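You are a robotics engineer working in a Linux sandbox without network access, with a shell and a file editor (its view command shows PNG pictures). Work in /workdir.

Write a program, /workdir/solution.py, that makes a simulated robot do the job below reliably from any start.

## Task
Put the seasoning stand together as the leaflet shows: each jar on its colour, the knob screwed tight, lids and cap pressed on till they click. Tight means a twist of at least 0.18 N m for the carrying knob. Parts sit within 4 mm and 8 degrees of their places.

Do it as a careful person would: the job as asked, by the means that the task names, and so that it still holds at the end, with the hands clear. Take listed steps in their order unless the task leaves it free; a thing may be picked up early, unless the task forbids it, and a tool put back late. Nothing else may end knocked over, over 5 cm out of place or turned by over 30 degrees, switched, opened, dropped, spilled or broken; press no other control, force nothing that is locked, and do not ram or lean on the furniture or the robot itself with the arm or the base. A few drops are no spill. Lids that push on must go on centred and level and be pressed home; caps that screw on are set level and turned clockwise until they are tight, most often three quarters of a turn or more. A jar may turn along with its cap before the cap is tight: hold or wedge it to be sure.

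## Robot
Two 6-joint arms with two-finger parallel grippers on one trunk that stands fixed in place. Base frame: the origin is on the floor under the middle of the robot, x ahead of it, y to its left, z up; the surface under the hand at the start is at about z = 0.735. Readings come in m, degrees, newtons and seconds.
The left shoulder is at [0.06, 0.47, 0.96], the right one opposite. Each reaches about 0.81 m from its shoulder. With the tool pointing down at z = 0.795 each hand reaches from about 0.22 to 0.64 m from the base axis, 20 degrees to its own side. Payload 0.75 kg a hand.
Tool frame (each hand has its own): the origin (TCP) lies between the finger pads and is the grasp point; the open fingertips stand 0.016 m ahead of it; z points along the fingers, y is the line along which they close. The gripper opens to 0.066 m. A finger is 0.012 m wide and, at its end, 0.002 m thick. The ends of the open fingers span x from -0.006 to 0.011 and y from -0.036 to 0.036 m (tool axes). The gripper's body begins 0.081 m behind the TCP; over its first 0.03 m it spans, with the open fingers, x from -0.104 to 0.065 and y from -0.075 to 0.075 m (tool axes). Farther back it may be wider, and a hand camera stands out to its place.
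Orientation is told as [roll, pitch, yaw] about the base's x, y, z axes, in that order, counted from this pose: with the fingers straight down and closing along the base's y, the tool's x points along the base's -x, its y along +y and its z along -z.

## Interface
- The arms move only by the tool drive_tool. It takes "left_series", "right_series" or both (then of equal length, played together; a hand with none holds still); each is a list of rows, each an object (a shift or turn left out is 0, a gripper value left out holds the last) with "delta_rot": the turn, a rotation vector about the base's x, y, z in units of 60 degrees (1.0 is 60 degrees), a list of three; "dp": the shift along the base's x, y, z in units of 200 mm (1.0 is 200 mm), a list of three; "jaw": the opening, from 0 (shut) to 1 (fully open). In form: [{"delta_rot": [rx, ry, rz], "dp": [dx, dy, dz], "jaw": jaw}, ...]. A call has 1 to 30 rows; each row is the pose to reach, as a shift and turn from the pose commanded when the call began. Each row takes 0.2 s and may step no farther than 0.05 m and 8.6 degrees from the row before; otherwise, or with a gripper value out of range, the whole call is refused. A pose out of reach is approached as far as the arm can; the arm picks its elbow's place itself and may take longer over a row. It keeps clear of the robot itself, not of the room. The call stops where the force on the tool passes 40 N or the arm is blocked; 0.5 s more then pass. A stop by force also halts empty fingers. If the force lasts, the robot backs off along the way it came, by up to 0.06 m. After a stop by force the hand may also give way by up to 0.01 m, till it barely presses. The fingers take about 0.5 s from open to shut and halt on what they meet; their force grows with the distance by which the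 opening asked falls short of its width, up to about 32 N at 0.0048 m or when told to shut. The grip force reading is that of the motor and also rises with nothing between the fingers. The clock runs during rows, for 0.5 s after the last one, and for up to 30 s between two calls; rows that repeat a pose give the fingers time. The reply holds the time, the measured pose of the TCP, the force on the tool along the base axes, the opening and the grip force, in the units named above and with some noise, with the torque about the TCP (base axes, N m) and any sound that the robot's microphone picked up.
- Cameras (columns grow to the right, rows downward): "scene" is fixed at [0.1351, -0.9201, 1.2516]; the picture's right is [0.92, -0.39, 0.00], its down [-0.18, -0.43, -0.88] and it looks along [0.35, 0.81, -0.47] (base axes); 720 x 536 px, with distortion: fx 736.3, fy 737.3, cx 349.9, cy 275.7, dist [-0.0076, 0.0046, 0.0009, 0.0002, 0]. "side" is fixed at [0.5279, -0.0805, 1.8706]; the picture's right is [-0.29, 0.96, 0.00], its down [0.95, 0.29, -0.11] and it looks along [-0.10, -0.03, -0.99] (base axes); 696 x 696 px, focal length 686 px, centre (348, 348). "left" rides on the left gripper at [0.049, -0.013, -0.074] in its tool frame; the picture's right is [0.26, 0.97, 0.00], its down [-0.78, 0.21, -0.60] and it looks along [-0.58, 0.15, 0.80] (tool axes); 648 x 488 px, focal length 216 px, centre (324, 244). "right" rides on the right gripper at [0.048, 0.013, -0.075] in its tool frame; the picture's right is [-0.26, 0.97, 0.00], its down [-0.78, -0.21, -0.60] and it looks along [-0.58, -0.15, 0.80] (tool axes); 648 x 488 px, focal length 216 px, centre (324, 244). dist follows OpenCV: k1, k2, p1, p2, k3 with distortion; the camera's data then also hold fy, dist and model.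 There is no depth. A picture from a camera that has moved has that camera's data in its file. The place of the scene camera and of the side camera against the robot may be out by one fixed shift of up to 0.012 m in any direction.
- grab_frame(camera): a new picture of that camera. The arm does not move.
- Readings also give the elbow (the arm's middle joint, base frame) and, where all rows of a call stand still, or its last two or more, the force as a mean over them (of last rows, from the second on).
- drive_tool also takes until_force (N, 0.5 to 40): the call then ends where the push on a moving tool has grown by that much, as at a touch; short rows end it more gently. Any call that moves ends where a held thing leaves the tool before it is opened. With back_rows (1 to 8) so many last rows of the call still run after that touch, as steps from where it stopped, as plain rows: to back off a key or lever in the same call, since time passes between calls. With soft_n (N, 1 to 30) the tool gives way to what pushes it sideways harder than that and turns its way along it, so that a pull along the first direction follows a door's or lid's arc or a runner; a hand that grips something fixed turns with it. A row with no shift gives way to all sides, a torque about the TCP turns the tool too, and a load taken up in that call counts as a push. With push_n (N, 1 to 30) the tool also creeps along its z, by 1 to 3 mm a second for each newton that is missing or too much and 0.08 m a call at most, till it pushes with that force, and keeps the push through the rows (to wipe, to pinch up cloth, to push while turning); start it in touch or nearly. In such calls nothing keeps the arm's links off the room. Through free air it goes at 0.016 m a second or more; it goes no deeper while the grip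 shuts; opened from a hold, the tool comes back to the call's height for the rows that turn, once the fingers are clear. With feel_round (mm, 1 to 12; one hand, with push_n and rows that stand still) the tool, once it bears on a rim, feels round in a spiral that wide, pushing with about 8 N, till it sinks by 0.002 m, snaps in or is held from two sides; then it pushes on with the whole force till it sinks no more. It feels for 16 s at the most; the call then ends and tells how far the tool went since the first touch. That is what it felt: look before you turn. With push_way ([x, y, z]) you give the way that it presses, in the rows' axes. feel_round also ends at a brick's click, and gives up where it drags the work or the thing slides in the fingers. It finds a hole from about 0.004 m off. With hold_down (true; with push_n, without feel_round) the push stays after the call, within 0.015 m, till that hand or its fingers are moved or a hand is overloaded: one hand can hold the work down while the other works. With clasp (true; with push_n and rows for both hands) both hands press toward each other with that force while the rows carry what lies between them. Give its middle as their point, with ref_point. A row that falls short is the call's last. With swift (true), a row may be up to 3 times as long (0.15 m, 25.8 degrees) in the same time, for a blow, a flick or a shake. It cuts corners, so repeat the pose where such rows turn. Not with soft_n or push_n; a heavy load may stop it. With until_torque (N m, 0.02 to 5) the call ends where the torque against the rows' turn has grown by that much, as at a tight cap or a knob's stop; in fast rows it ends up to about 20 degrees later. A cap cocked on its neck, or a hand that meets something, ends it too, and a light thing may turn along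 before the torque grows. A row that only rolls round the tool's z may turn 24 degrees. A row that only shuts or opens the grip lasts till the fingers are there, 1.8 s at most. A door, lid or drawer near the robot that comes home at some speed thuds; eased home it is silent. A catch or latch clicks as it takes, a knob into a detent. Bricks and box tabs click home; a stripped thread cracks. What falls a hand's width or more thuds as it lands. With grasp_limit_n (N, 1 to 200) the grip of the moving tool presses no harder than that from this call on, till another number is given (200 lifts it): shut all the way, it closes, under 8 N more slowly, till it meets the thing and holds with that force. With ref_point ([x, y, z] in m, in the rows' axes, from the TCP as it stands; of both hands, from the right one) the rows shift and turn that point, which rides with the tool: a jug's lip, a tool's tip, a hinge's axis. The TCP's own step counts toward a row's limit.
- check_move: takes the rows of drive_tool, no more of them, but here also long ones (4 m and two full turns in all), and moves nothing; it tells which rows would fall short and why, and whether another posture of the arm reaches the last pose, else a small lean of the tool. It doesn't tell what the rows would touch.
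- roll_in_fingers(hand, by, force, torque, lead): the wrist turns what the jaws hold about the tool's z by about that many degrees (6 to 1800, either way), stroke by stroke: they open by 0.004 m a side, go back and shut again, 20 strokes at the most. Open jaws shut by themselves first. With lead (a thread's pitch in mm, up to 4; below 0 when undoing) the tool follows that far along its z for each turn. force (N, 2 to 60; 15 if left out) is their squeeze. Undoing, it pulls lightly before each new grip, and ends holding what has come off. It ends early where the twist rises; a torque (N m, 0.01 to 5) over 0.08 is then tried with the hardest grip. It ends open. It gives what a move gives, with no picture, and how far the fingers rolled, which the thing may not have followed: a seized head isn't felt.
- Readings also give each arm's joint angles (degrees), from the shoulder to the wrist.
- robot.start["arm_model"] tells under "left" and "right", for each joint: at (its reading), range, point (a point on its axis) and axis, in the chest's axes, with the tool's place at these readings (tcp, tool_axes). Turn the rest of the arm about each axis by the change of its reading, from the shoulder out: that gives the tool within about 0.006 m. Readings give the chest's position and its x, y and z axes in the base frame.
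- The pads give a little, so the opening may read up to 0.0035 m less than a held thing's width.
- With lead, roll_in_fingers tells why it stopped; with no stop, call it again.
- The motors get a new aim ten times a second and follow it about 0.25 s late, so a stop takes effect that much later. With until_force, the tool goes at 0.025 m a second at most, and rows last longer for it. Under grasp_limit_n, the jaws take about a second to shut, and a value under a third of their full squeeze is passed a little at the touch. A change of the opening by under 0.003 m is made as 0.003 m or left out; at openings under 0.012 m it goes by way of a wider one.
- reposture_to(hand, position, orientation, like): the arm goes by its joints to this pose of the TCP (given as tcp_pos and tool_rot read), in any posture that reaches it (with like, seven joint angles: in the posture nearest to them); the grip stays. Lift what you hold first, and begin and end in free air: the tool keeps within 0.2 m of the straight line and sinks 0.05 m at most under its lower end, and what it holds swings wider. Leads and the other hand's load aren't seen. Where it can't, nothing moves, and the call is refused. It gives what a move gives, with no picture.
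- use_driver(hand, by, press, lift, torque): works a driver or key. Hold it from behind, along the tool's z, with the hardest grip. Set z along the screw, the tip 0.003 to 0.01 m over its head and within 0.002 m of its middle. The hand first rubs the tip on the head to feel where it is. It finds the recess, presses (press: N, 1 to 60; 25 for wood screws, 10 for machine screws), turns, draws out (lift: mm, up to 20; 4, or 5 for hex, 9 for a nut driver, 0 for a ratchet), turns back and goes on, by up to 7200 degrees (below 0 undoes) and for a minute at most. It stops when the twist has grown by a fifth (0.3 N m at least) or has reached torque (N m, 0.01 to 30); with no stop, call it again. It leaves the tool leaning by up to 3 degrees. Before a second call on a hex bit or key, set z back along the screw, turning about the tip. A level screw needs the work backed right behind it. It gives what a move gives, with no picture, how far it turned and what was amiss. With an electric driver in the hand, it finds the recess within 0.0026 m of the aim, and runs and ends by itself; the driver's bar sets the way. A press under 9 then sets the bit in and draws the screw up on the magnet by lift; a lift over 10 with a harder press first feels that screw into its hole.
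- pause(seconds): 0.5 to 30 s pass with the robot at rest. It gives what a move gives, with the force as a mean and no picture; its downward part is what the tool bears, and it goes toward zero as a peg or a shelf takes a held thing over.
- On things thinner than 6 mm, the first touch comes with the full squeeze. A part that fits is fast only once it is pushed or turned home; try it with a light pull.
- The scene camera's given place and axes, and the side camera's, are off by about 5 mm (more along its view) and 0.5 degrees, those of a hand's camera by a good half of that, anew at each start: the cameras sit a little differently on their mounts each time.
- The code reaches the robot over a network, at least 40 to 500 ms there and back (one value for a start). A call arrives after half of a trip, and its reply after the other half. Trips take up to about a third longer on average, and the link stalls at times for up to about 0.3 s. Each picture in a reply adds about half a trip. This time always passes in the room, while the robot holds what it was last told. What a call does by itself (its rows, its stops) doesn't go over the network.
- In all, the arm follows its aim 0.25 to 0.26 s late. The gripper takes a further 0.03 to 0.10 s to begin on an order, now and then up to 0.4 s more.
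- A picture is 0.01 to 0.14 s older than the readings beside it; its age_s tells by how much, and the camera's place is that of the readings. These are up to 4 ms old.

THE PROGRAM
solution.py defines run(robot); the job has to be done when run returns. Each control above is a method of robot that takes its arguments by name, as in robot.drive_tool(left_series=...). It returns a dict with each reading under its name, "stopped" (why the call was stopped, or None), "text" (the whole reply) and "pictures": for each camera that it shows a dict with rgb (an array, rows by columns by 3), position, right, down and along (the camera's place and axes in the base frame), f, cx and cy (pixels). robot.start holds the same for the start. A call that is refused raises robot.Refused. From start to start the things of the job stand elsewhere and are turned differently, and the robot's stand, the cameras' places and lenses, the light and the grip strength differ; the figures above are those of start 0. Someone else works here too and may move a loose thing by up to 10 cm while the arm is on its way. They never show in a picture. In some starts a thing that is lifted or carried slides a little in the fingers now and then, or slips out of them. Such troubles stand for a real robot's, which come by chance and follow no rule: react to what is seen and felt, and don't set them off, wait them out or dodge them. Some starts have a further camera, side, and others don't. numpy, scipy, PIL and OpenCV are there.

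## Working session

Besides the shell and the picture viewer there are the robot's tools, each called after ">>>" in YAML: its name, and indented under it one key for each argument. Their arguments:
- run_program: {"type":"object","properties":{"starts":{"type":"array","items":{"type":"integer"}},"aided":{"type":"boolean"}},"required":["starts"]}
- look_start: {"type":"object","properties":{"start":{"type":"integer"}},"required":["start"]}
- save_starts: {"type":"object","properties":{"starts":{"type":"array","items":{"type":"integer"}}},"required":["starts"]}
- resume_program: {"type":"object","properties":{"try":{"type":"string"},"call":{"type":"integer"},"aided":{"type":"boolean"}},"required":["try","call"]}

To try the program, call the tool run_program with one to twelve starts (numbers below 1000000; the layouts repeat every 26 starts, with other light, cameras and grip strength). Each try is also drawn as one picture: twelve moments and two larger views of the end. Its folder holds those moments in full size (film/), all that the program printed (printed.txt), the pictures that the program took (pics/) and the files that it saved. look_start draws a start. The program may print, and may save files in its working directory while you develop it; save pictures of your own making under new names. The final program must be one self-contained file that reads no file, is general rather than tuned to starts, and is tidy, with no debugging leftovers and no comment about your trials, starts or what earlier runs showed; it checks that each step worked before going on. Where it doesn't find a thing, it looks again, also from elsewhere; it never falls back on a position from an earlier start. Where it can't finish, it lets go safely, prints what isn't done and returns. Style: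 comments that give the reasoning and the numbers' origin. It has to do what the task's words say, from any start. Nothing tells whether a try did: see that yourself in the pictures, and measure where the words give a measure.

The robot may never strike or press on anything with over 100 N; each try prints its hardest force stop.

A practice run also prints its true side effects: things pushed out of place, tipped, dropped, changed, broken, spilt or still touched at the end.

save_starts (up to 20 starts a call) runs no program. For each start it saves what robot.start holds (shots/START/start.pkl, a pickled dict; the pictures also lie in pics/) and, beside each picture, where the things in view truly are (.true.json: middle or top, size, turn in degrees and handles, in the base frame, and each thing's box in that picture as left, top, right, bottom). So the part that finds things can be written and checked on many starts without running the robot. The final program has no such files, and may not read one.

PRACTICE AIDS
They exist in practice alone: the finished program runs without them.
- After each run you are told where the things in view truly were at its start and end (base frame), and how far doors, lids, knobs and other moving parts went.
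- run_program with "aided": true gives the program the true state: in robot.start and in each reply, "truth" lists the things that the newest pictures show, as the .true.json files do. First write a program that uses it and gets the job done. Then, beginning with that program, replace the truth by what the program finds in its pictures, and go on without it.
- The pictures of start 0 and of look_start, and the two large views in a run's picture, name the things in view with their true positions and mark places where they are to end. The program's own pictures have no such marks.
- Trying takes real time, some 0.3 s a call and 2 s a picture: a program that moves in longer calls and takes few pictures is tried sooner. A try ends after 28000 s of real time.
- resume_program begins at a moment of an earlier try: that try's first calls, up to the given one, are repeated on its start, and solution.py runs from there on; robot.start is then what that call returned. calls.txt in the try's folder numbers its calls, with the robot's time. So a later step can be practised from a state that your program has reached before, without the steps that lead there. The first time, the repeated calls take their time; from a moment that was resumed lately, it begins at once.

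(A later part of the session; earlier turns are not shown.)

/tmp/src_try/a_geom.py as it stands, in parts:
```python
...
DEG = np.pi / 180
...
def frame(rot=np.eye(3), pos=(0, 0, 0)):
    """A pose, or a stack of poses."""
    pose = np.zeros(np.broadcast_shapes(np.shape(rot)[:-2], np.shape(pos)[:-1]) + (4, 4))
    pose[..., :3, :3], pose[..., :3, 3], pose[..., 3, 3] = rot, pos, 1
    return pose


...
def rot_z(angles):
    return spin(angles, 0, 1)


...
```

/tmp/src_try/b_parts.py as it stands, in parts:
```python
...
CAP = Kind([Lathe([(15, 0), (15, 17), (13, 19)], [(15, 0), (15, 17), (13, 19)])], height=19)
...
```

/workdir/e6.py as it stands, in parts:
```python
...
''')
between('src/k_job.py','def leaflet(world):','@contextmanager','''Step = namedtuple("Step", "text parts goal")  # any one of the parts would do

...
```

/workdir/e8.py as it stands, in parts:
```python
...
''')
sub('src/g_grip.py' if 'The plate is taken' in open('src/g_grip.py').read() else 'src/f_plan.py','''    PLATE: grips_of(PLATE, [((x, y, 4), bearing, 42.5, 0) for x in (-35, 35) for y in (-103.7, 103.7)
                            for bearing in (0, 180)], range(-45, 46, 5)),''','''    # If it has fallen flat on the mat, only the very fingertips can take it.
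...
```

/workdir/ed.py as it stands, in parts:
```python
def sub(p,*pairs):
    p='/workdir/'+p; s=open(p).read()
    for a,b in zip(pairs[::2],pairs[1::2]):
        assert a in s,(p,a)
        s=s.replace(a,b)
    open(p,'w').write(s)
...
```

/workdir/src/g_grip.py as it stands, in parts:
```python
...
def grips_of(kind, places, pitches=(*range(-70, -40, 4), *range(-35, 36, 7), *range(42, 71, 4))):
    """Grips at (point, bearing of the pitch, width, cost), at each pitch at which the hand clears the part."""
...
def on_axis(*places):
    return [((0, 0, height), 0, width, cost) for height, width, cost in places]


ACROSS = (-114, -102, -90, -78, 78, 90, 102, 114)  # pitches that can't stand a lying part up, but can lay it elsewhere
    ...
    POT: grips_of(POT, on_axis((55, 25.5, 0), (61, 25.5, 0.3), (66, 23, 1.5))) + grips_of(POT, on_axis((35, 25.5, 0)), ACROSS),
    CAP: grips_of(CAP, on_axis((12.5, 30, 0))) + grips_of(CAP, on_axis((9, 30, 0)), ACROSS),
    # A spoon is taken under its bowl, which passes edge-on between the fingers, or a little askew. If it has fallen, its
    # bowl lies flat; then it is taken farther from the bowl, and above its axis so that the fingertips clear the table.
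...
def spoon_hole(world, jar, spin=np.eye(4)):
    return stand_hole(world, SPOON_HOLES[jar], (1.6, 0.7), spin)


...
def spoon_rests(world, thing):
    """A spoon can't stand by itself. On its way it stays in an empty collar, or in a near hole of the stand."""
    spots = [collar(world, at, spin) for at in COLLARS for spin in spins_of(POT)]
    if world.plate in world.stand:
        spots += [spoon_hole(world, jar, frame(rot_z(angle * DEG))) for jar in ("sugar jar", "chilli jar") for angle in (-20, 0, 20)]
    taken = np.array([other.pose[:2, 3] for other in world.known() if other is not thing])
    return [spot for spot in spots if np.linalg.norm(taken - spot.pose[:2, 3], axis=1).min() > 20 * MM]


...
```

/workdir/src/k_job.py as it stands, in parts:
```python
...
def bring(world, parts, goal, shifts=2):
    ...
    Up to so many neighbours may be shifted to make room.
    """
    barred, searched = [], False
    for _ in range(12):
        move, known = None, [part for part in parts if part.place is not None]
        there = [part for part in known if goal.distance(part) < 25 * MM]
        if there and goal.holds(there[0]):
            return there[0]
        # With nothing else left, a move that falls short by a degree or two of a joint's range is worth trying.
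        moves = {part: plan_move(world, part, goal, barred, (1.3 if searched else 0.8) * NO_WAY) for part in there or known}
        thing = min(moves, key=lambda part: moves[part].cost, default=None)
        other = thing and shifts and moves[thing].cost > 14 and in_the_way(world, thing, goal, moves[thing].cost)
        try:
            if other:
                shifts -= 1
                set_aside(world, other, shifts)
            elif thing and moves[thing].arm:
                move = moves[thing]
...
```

```bash
cd /workdir && cat src/e_world.py
```

```text
# ---------------------------------------------------------------- what the robot knows

class Thing:
    """A part. Its pose is told in the base frame, or in the tool frame while a hand holds it."""

    def __init__(self, name, kind, slot):
        self.name, self.kind, self.slot = name, kind, slot
        self.place, self.holder, self.mouths = None, None, ()
        self.fast, self.alarms = False, 0  # clicked home or screwed tight; how often it seemed to have been moved

    @property
    def pose(self):
        return self.holder.true_pose() @ self.place if self.holder else self.place

    @property
    def middle(self):
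        return apply(self.pose, self.kind.middle)

    def seen(self):
        pose = self.pose
        return [(shape, pose) for shape in self.kind.seen]


class World:
    """One Kalman filter over both arms' errors and every part's pose, fed by the hand cameras.

    A part's error is a shift of its middle and a turn, along its own axes.
    """

    def __init__(self, robot):
        self.robot, self.rng = robot, np.random.default_rng(0)
        self.arms = [Arm(robot, side) for side in ("left", "right")]
        self.left, self.right = self.arms
        size = len(Arm.DOUBT)
        self.left.slot, self.right.slot = np.arange(size), np.arange(size) + size
        self.cov, self.things = np.diag(np.tile(Arm.DOUBT ** 2, 2)), []
        self.bench, self.base, self.plate = self.add("bench", BENCH), self.add("base", BASE), self.add("plate", PLATE)
        self.stand = [self.base]  # what has been put together so far
        for arm in self.arms:
            self.seat_camera(arm, View(robot.start["pictures"][arm.side]))

    def add(self, name, kind):
        self.things.append(Thing(name, kind, np.arange(6) + len(self.cov)))
        self.cov = np.pad(self.cov, (0, 6))
        return self.things[-1]

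    def other(self, arm):
        return self.left if arm is self.right else self.right

    def known(self):
        return [thing for thing in self.things if thing.place is not None]

    def seat_camera(self, arm, view):
        """The camera sits a few mm off its given place on the hand; the fingers in its picture tell where."""
        view.pose = arm.given_mount = inverse(forward(arm.side, arm.q)) @ view.pose
        fingers = [(finger_edges(arm.width), np.eye(4))]
        for shifts in (3.5 * MM, 1 * MM):
            found = fit(view, fingers, [], spread(shifts, 0.2 * DEG), view.eye, self.rng)
            view.pose = inverse(found.motion) @ view.pose
        arm.mount = view.pose

    def tie(self, thing, rates):
        """Let a part's error be this mix of all errors, told about its middle along the base's axes."""
        rows = np.kron(np.eye(2), thing.pose[:3, :3]).T @ rates
        self.cov[thing.slot] = rows @ self.cov
        self.cov[:, thing.slot] = self.cov @ rows.T

    def put(self, thing, pose, cov, on=None):
        """Start afresh with a pose, known against the bench or another part to within cov."""
        thing.holder, thing.place = None, pose
        self.tie(thing, self.rates(on or self.bench, thing.middle))
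        self.doubt(thing, cov)

    def hand_over(self, thing, pose, arm):
        """From now on a part rides with an arm."""
        rates = self.rates(thing, thing.middle)
        rates[:, arm.slot] -= arm.true_rates(thing.middle)
        thing.holder, thing.place = arm, inverse(arm.true_pose()) @ pose
        self.tie(thing, rates)

    def doubt(self, thing, cov):
        axes = np.kron(np.eye(2), thing.pose[:3, :3])
        self.cov[np.ix_(thing.slot, thing.slot)] += axes.T @ cov @ axes

    def jostle(self, amount, angle=None):
        """The base lies loose on the mat: a touch may have slid or turned it, with all that is on it."""
        common = np.zeros((len(self.cov), 6))
        for thing in self.stand:
            common[thing.slot] = np.linalg.inv(self.rates(thing, self.base.middle)[:, thing.slot])
        self.cov += common @ spread([amount, amount, 0], [0, 0, angle or amount / 0.1]) @ common.T

    def loosen(self, thing, amount):
        """Allow for a part having moved by about so much, in the ways that it can."""
        if thing.holder:  # it swings most easily about the line along which the fingers close
            tool = thing.holder.true_pose()
            rates = carry(apply(tool, GRIP_POINT), thing.middle)
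            cov = spread([amount, amount / 3, amount], np.array([1, 3, 1]) * DEG * amount / MM, tool[:3, :3])
            self.doubt(thing, rates @ cov @ rates.T)
        elif thing is self.base:
            self.jostle(amount)
        elif thing is self.plate:
            self.doubt(thing, spread(np.array([1, 1, 0.3]) * amount, np.array([0.1, 0.1, 0.5]) * DEG * amount / MM))
        else:
            self.doubt(thing, spread(amount, 1.3 * DEG * amount / MM))

    def rates(self, thing, pivot):
        """How the errors shift and turn a part about a pivot."""
        rates = np.zeros((6, len(self.cov)))
        rates[:, thing.slot] = carry(thing.middle, pivot) @ np.kron(np.eye(2), thing.pose[:3, :3])
        if thing.holder:
            rates[:, thing.holder.slot] = thing.holder.true_rates(pivot)
        return rates

    def update(self, rates, weight, pull):
        """Take in a measurement of rates @ errors, given as its weight and its weighted value."""
        link = self.cov @ rates.T
        damp = np.linalg.inv(np.eye(len(weight)) + weight @ rates @ link)
        step = link @ damp @ pull
        self.cov = self.cov - link @ damp @ weight @ link.T
        self.cov = (self.cov + self.cov.T) / 2
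        for arm in self.arms:
            arm.errors = arm.errors + step[arm.slot]
        for thing in self.known():
            motion = nudge(step[thing.slot], thing.kind.middle)
            thing.place, axes = thing.place @ motion, np.kron(np.eye(2), motion[:3, :3])
            self.cov[thing.slot] = axes.T @ self.cov[thing.slot]  # the errors are told along the part's new axes
            self.cov[:, thing.slot] = self.cov[:, thing.slot] @ axes

    def age(self, arm):
        """The part of the joints' errors that goes with the posture fades as the arm moves on."""
        kept = np.exp(-0.5 * (np.linalg.norm(arm.q - arm.looked_from) / (20 * DEG)) ** 2) * 0.99
        local = arm.slot[Arm.LOCAL]
        self.cov[local] *= kept
        self.cov[:, local] *= kept
        self.cov[local, local] += (1 - kept ** 2) * Arm.DOUBT[Arm.LOCAL] ** 2
        arm.errors[Arm.LOCAL] *= kept
        arm.looked_from = arm.q

    def picture(self, arm):
        view = View(self.robot.grab_frame(camera=arm.side)["pictures"][arm.side])
        arm.refine(view.pose @ inverse(arm.given_mount), 0.02 * DEG)
        self.age(arm)
        view.arm, view.pose = arm, arm.true_pose() @ arm.mount
        view.fingers = [(hull, inverse(arm.mount)) for hull in finger_hulls(arm.width)]
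        return view

    def covers(self, view, thing, along=()):
        """The camera's own fingers and the other parts, as far as they may stand in front of a part."""
        found = view.covers()
        way = thing.middle - view.eye
        for other in self.known():
            to = other.middle - view.eye
            aside = np.linalg.norm(to - way * np.clip(to @ way / (way @ way), 0, 1))
            if other is not thing and other not in along and aside < other.kind.reach + thing.kind.reach:
                found += other.seen()
        return found

    def against(self, view, thing, pivot):
        """How the errors move a part against a camera."""
        rates = self.rates(thing, pivot)
        rates[:, view.arm.slot] -= view.arm.true_rates(pivot)
        return rates

    def accept(self, view, found, rates, floor):
        """Take in a fit; however many edges it rests on, it counts as no surer than floor."""
        soften = np.linalg.inv(np.eye(6) + found.weight @ floor)
        self.update(rates, soften @ found.weight, soften @ found.pull)
        view.pose = view.arm.true_pose() @ view.arm.mount

    def measure(self, view, thing, bold=True, along=()):
        """Fit the edges of a part, and of those that go along with it, and take the fit in if half of them are there.

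        It may have slid, been pushed or been moved. So wider fits are tried too, and win if they are clearly better.
        """
        pivot = view.eye if thing is self.bench else thing.middle
        rates, covers = self.against(view, thing, pivot), self.covers(view, thing, along)
        solids = [solid for part in (thing, *along) for solid in part.seen()]
        floor = spread(0.7 * MM if along else 0.15 * MM, 0.3 * DEG if along or thing not in self.things[:3] else 0.08 * DEG)
        before, options = self.cov, []
        for amount, price in ((0, 0), (2 * MM, 0.06), (6 * MM, 0.13)):
            self.cov = before.copy()
            self.loosen(thing, amount)
            found = fit(view, solids, covers, 1.5 * rates @ self.cov @ rates.T + floor, pivot, self.rng)
            options.append((found.share - price, amount, found, self.cov))
            if not bold or found.count < 25 or max(options)[0] > 0.8 - 2 * price:
                break
        worth, amount, found, cov = max(options)
        self.cov = cov if worth >= 0.5 else before
        if worth >= 0.5:
            self.accept(view, found, rates, floor)
        return found._replace(share=worth)

    def find_camera(self, view, marks):
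        """A camera that may be far off would lock on to wrong edges of a single thing: fit all the marks as one.

        One fit reaches 45 pixels, some 50 mm. So it is begun from many guesses, till one is clearly right.
        """
        rates, floor = self.against(view, self.bench, view.eye), spread(2 * MM, 0.4 * DEG)
        cov = 1.5 * rates @ self.cov @ rates.T
        if np.trace(cov[3:, 3:]) < (1.5 * DEG) ** 2 and np.trace(cov[:3, :3]) < (10 * MM) ** 2:
            return True
        solids, fits = [solid for thing in marks for solid in thing.seen()], []
        for start in self.rng.multivariate_normal(np.zeros(6), cov, 40, method="eigh"):
            fits.append(fit(view, solids, view.covers(), cov + floor, view.eye, self.rng, start * (len(fits) > 1)))
            found = max(fits, key=lambda found: found.share * min(found.count, 200))
            if len(fits) >= 8 and found.share > 0.8:
                break
        if found.share > 0.65:
            self.accept(view, found, rates, floor)
        return found.share > 0.65

    def look(self, arm, *things):
        """Take a picture, place the camera by the big flat things, and measure these parts. Gives the picture.

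        Once the plate is on, too little shows of the base to tell how far it has slid. So the stand is fitted whole first.
        """
        view = self.picture(arm)
        marks = [thing for thing in (self.base, self.plate, self.bench) if not thing.holder]
        view.placed, view.fits = self.find_camera(view, marks), {}
        if self.plate in self.stand and view.placed:
            along = [part for part in self.stand[1:] if part.kind is not SPOON]
            view.fits[self.base] = self.measure(view, self.base, self.base in things, along)
        for thing in dict.fromkeys([*(marks if view.placed else ()), *things]):
            view.fits.setdefault(thing, self.measure(view, thing, thing in things and thing not in view.fits))
        return view
```

```bash
cd /workdir && cat src/c_see.py; cat rp.py dev.py ed.py zdrop.py
```

```text
# ---------------------------------------------------------------- fitting edges

class View:
    """A picture, with the pose of its camera (columns: right, down, along) as far as it is known."""

    def __init__(self, picture):
        rgb = np.ascontiguousarray(picture["rgb"])
        self.f, self.centre = picture["f"], np.array([picture["cx"], picture["cy"]]) - 0.5
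        if "dist" in picture:
            lens, plain = (np.array([[self.f, 0, self.centre[0]], [0, fy, self.centre[1]], [0, 0, 1]])
                           for fy in (picture["fy"], self.f))
            rgb = cv2.undistort(rgb, lens, np.array(picture["dist"], float), None, plain)
        axes = np.array([picture["right"], picture["down"], picture["along"]], float).T
        self.pose = frame(Rotation.from_matrix(axes).as_matrix(), picture["position"])
        self.rgb, self.size = rgb, np.array(rgb.shape[1::-1])
        self.fingers = []

    @property
    @lru_cache(maxsize=1)  # big, and quickly made again
    def smooth(self):
        return cv2.GaussianBlur(self.rgb.astype(np.float32), (0, 0), 0.6)

    @property
    def eye(self):
        return self.pose[:3, 3]

    def covers(self):
        """The fingers in front of a hand's camera."""
        return [(hull, self.pose @ pose) for hull, pose in self.fingers]

    def project(self, points):
        local = (points - self.eye) @ self.pose[:3, :3]
        return self.f * local[..., :2] / np.maximum(local[..., 2:], 1e-4) + self.centre

    def rays(self, pixels):
        flat = (np.asarray(pixels, float) - self.centre) / self.f
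        return np.concatenate([flat, np.ones_like(flat[..., :1])], -1) @ self.pose[:3, :3].T

    def on_plane(self, pixels, height):
        rays = self.rays(pixels)
        return self.eye + rays * (height - self.eye[2]) / np.minimum(rays[..., 2:], -1e-6)

    def inside(self, pixels, margin=3):
        return np.all((pixels > margin) & (pixels < self.size - 1 - margin), axis=-1)

    def pick(self, image, pixels):
        """The image's value at the nearest pixels."""
        x, y = np.moveaxis((pixels + 0.5).clip(0, self.size - 1).astype(int), -1, 0)
        return image[y, x]

    @cached_property
    def edge_map(self):
        """For each pixel and each of 8 directions: how near an edge runs that way (%), less what is usual round there."""
        gx, gy = (cv2.Sobel(self.smooth, cv2.CV_32F, *order, scale=1 / 8) for order in ((1, 0), (0, 1)))
        xx, xy, yy = (gx * gx).sum(2), (gx * gy).sum(2), (gy * gy).sum(2)
        across = np.arctan2(2 * xy, xx - yy) / 2
        strength = 1 - np.exp(-(xx + yy) / (0.07 * (cv2.blur(self.smooth.mean(2), (5, 5)) + 25)) ** 2)
        maps = [cv2.dilate(strength * np.sin(across - k * np.pi / 8) ** 8, np.ones((3, 3))) for k in range(8)]
        return np.dstack([np.int8(np.round(100 * cv2.GaussianBlur(m, (0, 0), 0.8) - 60 * cv2.GaussianBlur(m, (0, 0), 6)))
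                          for m in maps])

    @cached_property
    def past_fingers(self):
        """Which pixels show the room and not the camera's own fingers."""
        pixels = np.moveaxis(np.mgrid[2:self.size[1]:4, 2:self.size[0]:4][::-1], 0, -1)
        behind = hidden(self.eye + self.rays(pixels).reshape(-1, 3), self.eye, self.covers(), 1.5 * MM)
        return cv2.resize(np.uint8(~behind).reshape(pixels.shape[:2]), tuple(self.size), interpolation=cv2.INTER_NEAREST) > 0

    def shows(self, pixels):
        return self.inside(pixels) & self.pick(self.past_fingers, pixels)

    def sample(self, image, pixels):
        pixels = pixels.astype(np.float32)
        return cv2.remap(image, pixels[..., 0], pixels[..., 1], cv2.INTER_LINEAR, borderMode=cv2.BORDER_REPLICATE)


def hidden(points, eye, solids, skin):
    """Which points lie behind one of the solids, a list of (shape, pose), each grown by skin."""
    out = np.zeros(len(points), bool)
    for shape, pose in solids:
        back = inverse(pose)
        out |= shape.blocks(apply(back, points), apply(back, eye), skin)
    return out


def visible_edges(view, solids, covers, spacing=3.0, most=700):
    """Points and unit tangents on the edges of solids that the camera sees past the covers."""
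    rows = []
    for shape, pose in solids:
        local = shape.edges(apply(inverse(pose), view.eye))
        rows.append(np.c_[apply(pose, local[:, :3]), local[:, 3:] @ pose[:3, :3].T])
    rows = np.vstack(rows)
    pixels = view.project(rows[:, :3])
    keep = view.inside(pixels)
    rows, pixels = rows[keep], pixels[keep]
    run = np.cumsum(np.linalg.norm(view.project(rows[:, :3] + rows[:, 3:]) - pixels, axis=1))
    if len(rows):
        rows = rows[np.diff(np.floor(run / max(spacing, run[-1] / (2 * most))), prepend=-1) > 0]
    rows = rows[~hidden(rows[:, :3], view.eye, solids, -0.3 * MM)]
    rows = rows[~hidden(rows[:, :3], view.eye, covers, 1.0 * MM)]
    return rows[:, :3], unit(rows[:, 3:])


class Profiles:
    """How strongly the picture shows an edge at each offset across each expected edge point."""
    STEP = 0.5

    def __init__(self, view, points, tangents, pivot, reach):
        self.pixels = view.project(points)
        along = unit(view.project(points + 1e-4 * tangents) - self.pixels)
        self.normals = along[:, ::-1] * [1, -1]
        local = (points - view.eye) @ view.pose[:3, :3]
        pull = np.c_[self.normals, -(self.normals * local[:, :2]).sum(1) / local[:, 2]] * view.f / local[:, 2:]
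        pull = pull @ view.pose[:3, :3].T
        self.rates = np.c_[pull, np.cross(points - pivot, pull)]  # pixels across the edge per unit of motion
        self.offsets = np.arange(-reach - 2, reach + 2.1, self.STEP)
        grid = self.pixels[:, None] + self.offsets[:, None] * self.normals[:, None]
        colour = sum(view.sample(view.smooth, grid + k * along[:, None]) for k in (-1.2, 0, 1.2)) / 3
        slope = ndimage.gaussian_filter1d(colour, 1.4, axis=1, order=1) / self.STEP
        # Contrast is judged against the local brightness, so that edges count alike in light and shade.
        # Its peak is found without that division, which would pull it to the darker side.
        self.size = np.linalg.norm(slope, axis=2)
        level = ndimage.uniform_filter1d(colour.mean(2), 9, axis=1) + 25
        self.strength = 1 - np.exp(-(self.size / level / 0.055) ** 2)
        middle = self.size[:, 1:-1]
        self.peaks = np.pad((middle >= self.size[:, :-2]) & (middle > self.size[:, 2:]), ((0, 0), (1, 1)))
        bend = np.minimum(self.size[:, :-2] - 2 * middle + self.size[:, 2:], -1e-9)
        fine = np.pad(((self.size[:, :-2] - self.size[:, 2:]) / (2 * bend)).clip(-1, 1), ((0, 0), (1, 1)))
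        self.places = self.offsets + fine * self.STEP

    def table(self, blur):
        """Closeness to a strong edge for every offset."""
        ticks = self.peaks * self.strength
        width = int(3 * blur / self.STEP)
        fall = -0.5 * (np.arange(-width, width + 1) * self.STEP / blur) ** 2
        return np.exp(ndimage.grey_dilation(np.log(ticks + 1e-3), structure=fall[None], mode="constant", cval=-7))

    def search(self, mean, cov, scatter, rng, tries=600):
        """The motion that lays most points on edges: random tries, narrowed round the best ones."""
        weight = np.linalg.inv(cov + 1e-14 * np.eye(6))
        base = np.arange(len(self.rates))[:, None] * len(self.offsets)
        best = np.zeros((1, 6))
        for _ in range(7):
            sigma = np.sqrt(np.median(np.einsum("ij,jk,ik->i", self.rates, scatter, self.rates)))
            table = self.table(np.clip(0.35 * sigma, 0.8, 4)).ravel()
            steps = best[rng.integers(len(best), size=tries)]
            steps = np.vstack([best, steps + rng.multivariate_normal(np.zeros(6), scatter, tries, method="eigh")])
            index = ((self.rates @ steps.T - self.offsets[0]) / self.STEP + 0.5).astype(int)
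            score = table[base + index.clip(0, len(self.offsets) - 1)].sum(0)
            score -= 0.004 * len(base) * np.einsum("ij,jk,ik->i", steps - mean, weight, steps - mean)
            best = steps[np.argsort(-score)[:12]]
            scatter = 0.3 * scatter + 0.15 * np.cov(best.T)
            if sigma < 0.8:
                break
        return best[0]

    def solve(self, step, mean, cov):
        """Robust least squares on the nearest edges; gives the motion, the edges' weight and pull, and matches."""
        weight = np.linalg.inv(cov + 1e-14 * np.eye(6))
        rows = np.arange(len(self.rates))
        for width in (1.6, 1.2, 0.9, 0.7, 0.7, 0.7):
            miss = self.places - (self.rates @ step)[:, None]
            liking = self.peaks * self.strength * np.exp(-0.5 * (miss / (1.4 * width)) ** 2)
            pick = liking.argmax(1)
            match = liking[rows, pick]
            # Neighbouring points share their errors, so each counts as if it were good to 1 px only.
            normal, pull = (self.rates.T * match) @ self.rates, self.rates.T @ (match * self.places[rows, pick])
            step = np.linalg.solve(normal + weight, pull + weight @ mean)
        return step, normal, pull - normal @ mean, match


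# A fit: the motion, what the edges alone say of it (as a weight and a weighted value), the share of
# the edge points that found an edge, and their number.
Fit = namedtuple("Fit", "motion weight pull share count")


def fit(view, solids, covers, cov, pivot, rng, start=np.zeros(6)):
    """The rigid motion (about pivot, with prior cov) that lays the solids' edges on the picture's."""
    motion, wide = nudge(start, pivot), cov
    for lap in range(5):
        points, tangents = visible_edges(view, [(s, motion @ p) for s, p in solids], covers)
        if len(points) < 8:
            return Fit(np.eye(4), np.zeros((6, 6)), np.zeros(6), 0.0, 0)
        here = apply(motion, pivot)
        mean = np.r_[pivot - here, -turn_of(motion[:3, :3])]
        rates = Profiles(view, points, tangents, here, 0).rates
        sigma = np.sqrt(np.percentile(np.einsum("ij,jk,ik->i", rates, wide, rates), 80))
        profiles = Profiles(view, points, tangents, here, np.clip(3 * sigma, 3, 45).round())
        step = profiles.search(mean, cov, wide, rng) if sigma > 1 else np.zeros(6)
        step, weight, pull, match = profiles.solve(step, mean, cov)
        motion, wide = nudge(step, here) @ motion, wide / 16
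        if sigma < 1 and np.abs(rates @ step).mean() < 1:
            break
    return Fit(motion, weight, pull, match.mean(), len(match))
from dev import *
import dev,lib0,json,os,time
exec(open('/workdir/zdev.py').read(),dev.__dict__); dev.World.look=dev._look
from dev import *
def pic(d,n,cam):
    p=json.load(open(f'{d}/pics/{n:03d}_{cam}.json')); p['rgb']=cv2.imread(f'{d}/pics/{n:03d}_{cam}.png')[...,::-1]; return p
class Replay:
    "gives the logged pictures in turn; moves only advance to the readings of the next picture"
    def __init__(s,run):
        s.d=d='/workdir/runs/'+run; s.L=pickle.load(open(d+'/log.pkl','rb')); s.n=0
        s.start=pickle.load(open(d+'/start.pkl','rb')) if os.path.exists(d+'/start.pkl') else None
        s.shots=[l for l in s.L if l[1]=='grab_frame']
        s.num=dict(zip([l[0] for l in s.shots],sorted(k for k in (int(os.path.basename(f).split('_')[0]) for f in glob.glob(d+'/pics/*.json') if 'true' not in f) if k)))
    def goto(s,W,l):
        a=getattr(W,l[2]['camera']); a.read([m for m in s.L if m[0]<l[0] and m[1]=='drive_tool' and a.side+'_series' in m[2]][-1][3]); s.n=l[0]; return a
    def grab_frame(s,camera): return {'pictures':{camera:pic(s.d,s.num[s.n],camera)}}
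def start_of(R):
    # readings at the start were not logged: take the camera's place as the tool's
    st=dict(R.L[0][3]); st['pictures']={c:pic(R.d,0,c) for c in ('left','right','scene')}; return st
def replay_survey(run):
    R=Replay(run); R.start=start_of(R)
    for side in ('left','right'):   # seat the camera on the first picture of that hand instead
        l=next(l for l in R.shots if l[2]['camera']==side); R.start['pictures'][side]=pic(R.d,R.num[l[0]],side)
        R.start.update({k:v for k,v in [m for m in R.L if m[0]<l[0] and m[1]=='drive_tool' and side+'_series' in m[2]][-1][3].items() if k.startswith(side)})
    W=World(R)
    def lr(W,P,*a):
        V=[]
        for l in R.shots[:14 if run>"016" else 10]:
            v=W.look(R.goto(W,l)); V.append((v,inverse(W.bench.pose)@v.pose))
        for v,p in V: v.pose=W.bench.pose@p
        raise StopIteration([v for v,_ in V if v.placed])
    dev.look_round=lr
    try: lay_out(W); survey(W)
    except StopIteration as e: return W,e.args[0]
if __name__=='__main__':
  for run in sys.argv[1:]:
    t0=time.time(); W,V=replay_survey(run)
    print(run,' '.join('%s%d/%d/%d'%(v.arm.side[0],*[v.fits[t].share*100 for t in W.things[:3]]) for v in V),W.bench.pose[:2,3]/MM,'%.0fs'%(time.time()-t0))
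    for v in V: v.arm=v.fits=None
    W.things=W.things[:3]
    W.robot=W.left.robot=W.right.robot=None
    pickle.dump((W,V),open(f'/workdir/runs/{run}/wv.pkl','wb'))
import pickle,sys,glob
for f in sorted(glob.glob('/workdir/src/[a-y]_*.py')): exec(compile(open(f).read(),f,'exec'))
np.set_printoptions(linewidth=200,suppress=True,precision=2)
def sub(p,*pairs):
    p='/workdir/'+p; s=open(p).read()
    for a,b in zip(pairs[::2],pairs[1::2]):
        assert a in s,(p,a)
        s=s.replace(a,b)
    open(p,'w').write(s)
def between(p,a,b,new):
    p='/workdir/'+p; s=open(p).read(); i=s.index(a); j=s.index(b,i) if b else len(s)
    open(p,'w').write(s[:i]+new+s[j:])
# ---- forced drops, to practise the recovery
_DROP={}; _JAW=[None]
_rc=Rec.__getattr__
def _rc2(s,k):
    f=_rc(s,k)
    def call(**kw):
        if _JAW[0] and k=='drive_tool':
            rows=kw.get('left_series') or kw['right_series']
            for r in rows[-2:]: r['jaw']=_JAW[0]
            _JAW[0]=None
        return f(**kw)
    return call
Rec.__getattr__=_rc2
_app=Carry.approach
def _app2(c):
    key=c.thing.name.split()[0] if c.thing.kind is not JAR else 'jar'
    if key in _DROP and not _INREC[0]:
        _DROP[key]-=1
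        if _DROP[key]<0:
            del _DROP[key]; a=c.arm; rng=_RNG[0]
            path=timed(a.side,route(c.world,a,a.joints_for(c.tool(c.spot.pose[:3,3]+c.spot.lift*UP))))[:29]
            k=int(rng.integers(3,8)) if rng.random()<0.7 else int(rng.integers(3,len(path)+1))
            _JAW[0]=min(1,(a.width+7*MM)/FULLY_OPEN); a.follow(path[:k],touching=True); log('RECOVER drop',c.thing.name,'row',k,'of',len(path),(c.thing.middle/MM).round())
            a.grip(0); feel_load(a)
    return _app(c)
Carry.approach=_app2
_INREC=[0]; _RNG=[None]; _recover=recover
def recover(*a):
    _INREC[0]+=1; STAT[:]=STAT[:1]*0
    try: return _recover(*a)
    finally: _INREC[0]-=1
def run(robot):
    R=_R[0]=Rec(robot); W=None; rng=_RNG[0]=np.random.default_rng(int(abs(sum(robot.start['left_joint angles']))*10))
    first=rng.choice(['spacer','plate','knob','none'])
    _DROP.update({first:0,'jar':rng.integers(0,4),'lid':rng.integers(1,4),'spoon':rng.integers(0,4),rng.choice(['pot','cap']):rng.integers(0,2)})
    out=[]
    try:
        W=World(R); lay_out(W); survey(W); steps=leaflet(W)
        for thing in shut_in(W, steps):
            if thing.place is not None and thing.middle[0] > W.base.pose[0, 3]: set_aside(W, thing)
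        for k,(text,parts,goal) in enumerate(steps):
            t=None
            if goal.on in W.stand:
                try:
                    t=bring(W,[p for p in parts if p not in _DONE],goal)
                    if t and t.kind is KNOB and not tighten(W,t): t=None
                except Missed: log(traceback.format_exc())
            if t and t.kind in (JAR,POT): W.put(t, goal.seat, spread([0.5 * MM, 0.5 * MM, 0.1 * MM], 0.1 * DEG), goal.on)
            _DONE.append(t)
            if not t:
                out.append(text); log('RECOVER FAILED',text)
                if k<2: break
        withdraw(W)
    except BaseException: log(traceback.format_exc()); print(traceback.format_exc()[-300:])
    pickle.dump(R.log,open('log.pkl','wb')); print('failed',out,'calls',R.n,'real',round(time.time()-R.t0),'cpu',round(time.process_time()))
```

```bash
cd /workdir && export OMP_NUM_THREADS=1 OPENBLAS_NUM_THREADS=1; python - <<'E'
from ed import *
sub('src/g_grip.py',
'''    CAP: grips_of(CAP, on_axis((12.5, 30, 0))) + grips_of(CAP, on_axis((9, 30, 0)), ACROSS),
''',
'''    # At the very end of the arm's reach, the fingertips alone gain about 10 mm on the cap.
    CAP: grips_of(CAP, on_axis((12.5, 30, 0))) + grips_of(CAP, on_axis((9, 30, 0)), ACROSS)
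    + grips_of(CAP, [((-3.5, 0, 16), 0, 30, 5)], range(44, 55, 2)),
''')
sub('src/k_job.py','a move that falls short by a degree or two of a joint\'s range is worth trying.','a move that seems to fall a few degrees short of a joint\'s range is worth trying.','(1.3 if searched','(1.5 if searched')
sub('src/g_grip.py','''        spots += [spoon_hole(world, jar, frame(rot_z(angle * DEG))) for jar in ("sugar jar", "chilli jar") for angle in (-20, 0, 20)]
''','''        spots += [spoon_hole(world, jar, frame(rot_z(angle * DEG)))
                  for jar in ("sugar jar", "chilli jar") for angle in (-20, 0, 20)]
''')
E
./mk.sh zlog.py; cat zlog.py | head -30; awk 'length>130' src/*.py
```

```text
2368 solution.py
_F=[None]
def log(*a):
    if _F[0] is None: _F[0]=open('log.txt','w')
    print(_R[0].n,*a,file=_F[0],flush=True)
_R=[None]; STAT=[]
def wrap_fn(owner,name,before=None,after=None):
    f=owner[name] if isinstance(owner,dict) else getattr(owner,name)
    def g(*a,**k):
        if before: before(*a,**k)
        r=f(*a,**k)
        if after: after(r,*a,**k)
        return r
    if isinstance(owner,dict): owner[name]=g
    else: setattr(owner,name,g)
G=globals()
def truth_of(W,t):
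    T=[x for x in (W.robot.truth or []) if t.name.split()[0] in x['name'] and ('lid' in x['name'])==(t.kind is LID)]
    if not T: return ''
    x=min(T,key=lambda x:np.linalg.norm(x['centre']-t.middle)); return ' TRUE d%s tilt %s yaw %s'%(((x['centre']-t.middle)/MM).round(),x['tilt'],x['yaw'])
wrap_fn(G,'take',lambda W,t,m:log('TAKE',desc(t,m)),lambda r,W,t,m:log('  held',inhand(t),m.arm.width))
wrap_fn(G,'locate',None,lambda r,W,t,*a:log('LOCATE',t.name,r,*([(t.middle/MM).round(),'axis',t.pose[:3,2].round(2).tolist(),truth_of(W,t)] if r else [])))
wrap_fn(Search,'best',None,lambda r,S,*a:log('  best',S.thing.name,'%.2f'%r[0]))
wrap_fn(G,'shut_in',None,lambda r,W,s:log('EARLY',*[t.name for t in r]))
def _rec(W,tr,g):
    log('RECOVER',tr,[t.name for t in tr.lost]); STAT.append(1)
    if len(STAT)>7: raise KeyboardInterrupt
wrap_fn(G,'recover',_rec)
wrap_fn(Carry,'__init__',None,None)
wrap_fn(Carry,'approach',lambda c:log('  carry cost %.1f q'%c.cost,(c.arm.joints_for(c.tool(c.spot.pose[:3,3]))/DEG).round(),'op',round(c.opening/MM)))
def _off(c,m): return (c.thing.pose[:3,3]-m.place)/MM
        return self.distance(thing) < 3.8 * MM and all(angle_between(thing.pose[:3, k], self.seat[:3, k]) < 6.5 * DEG for k in axes)
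```

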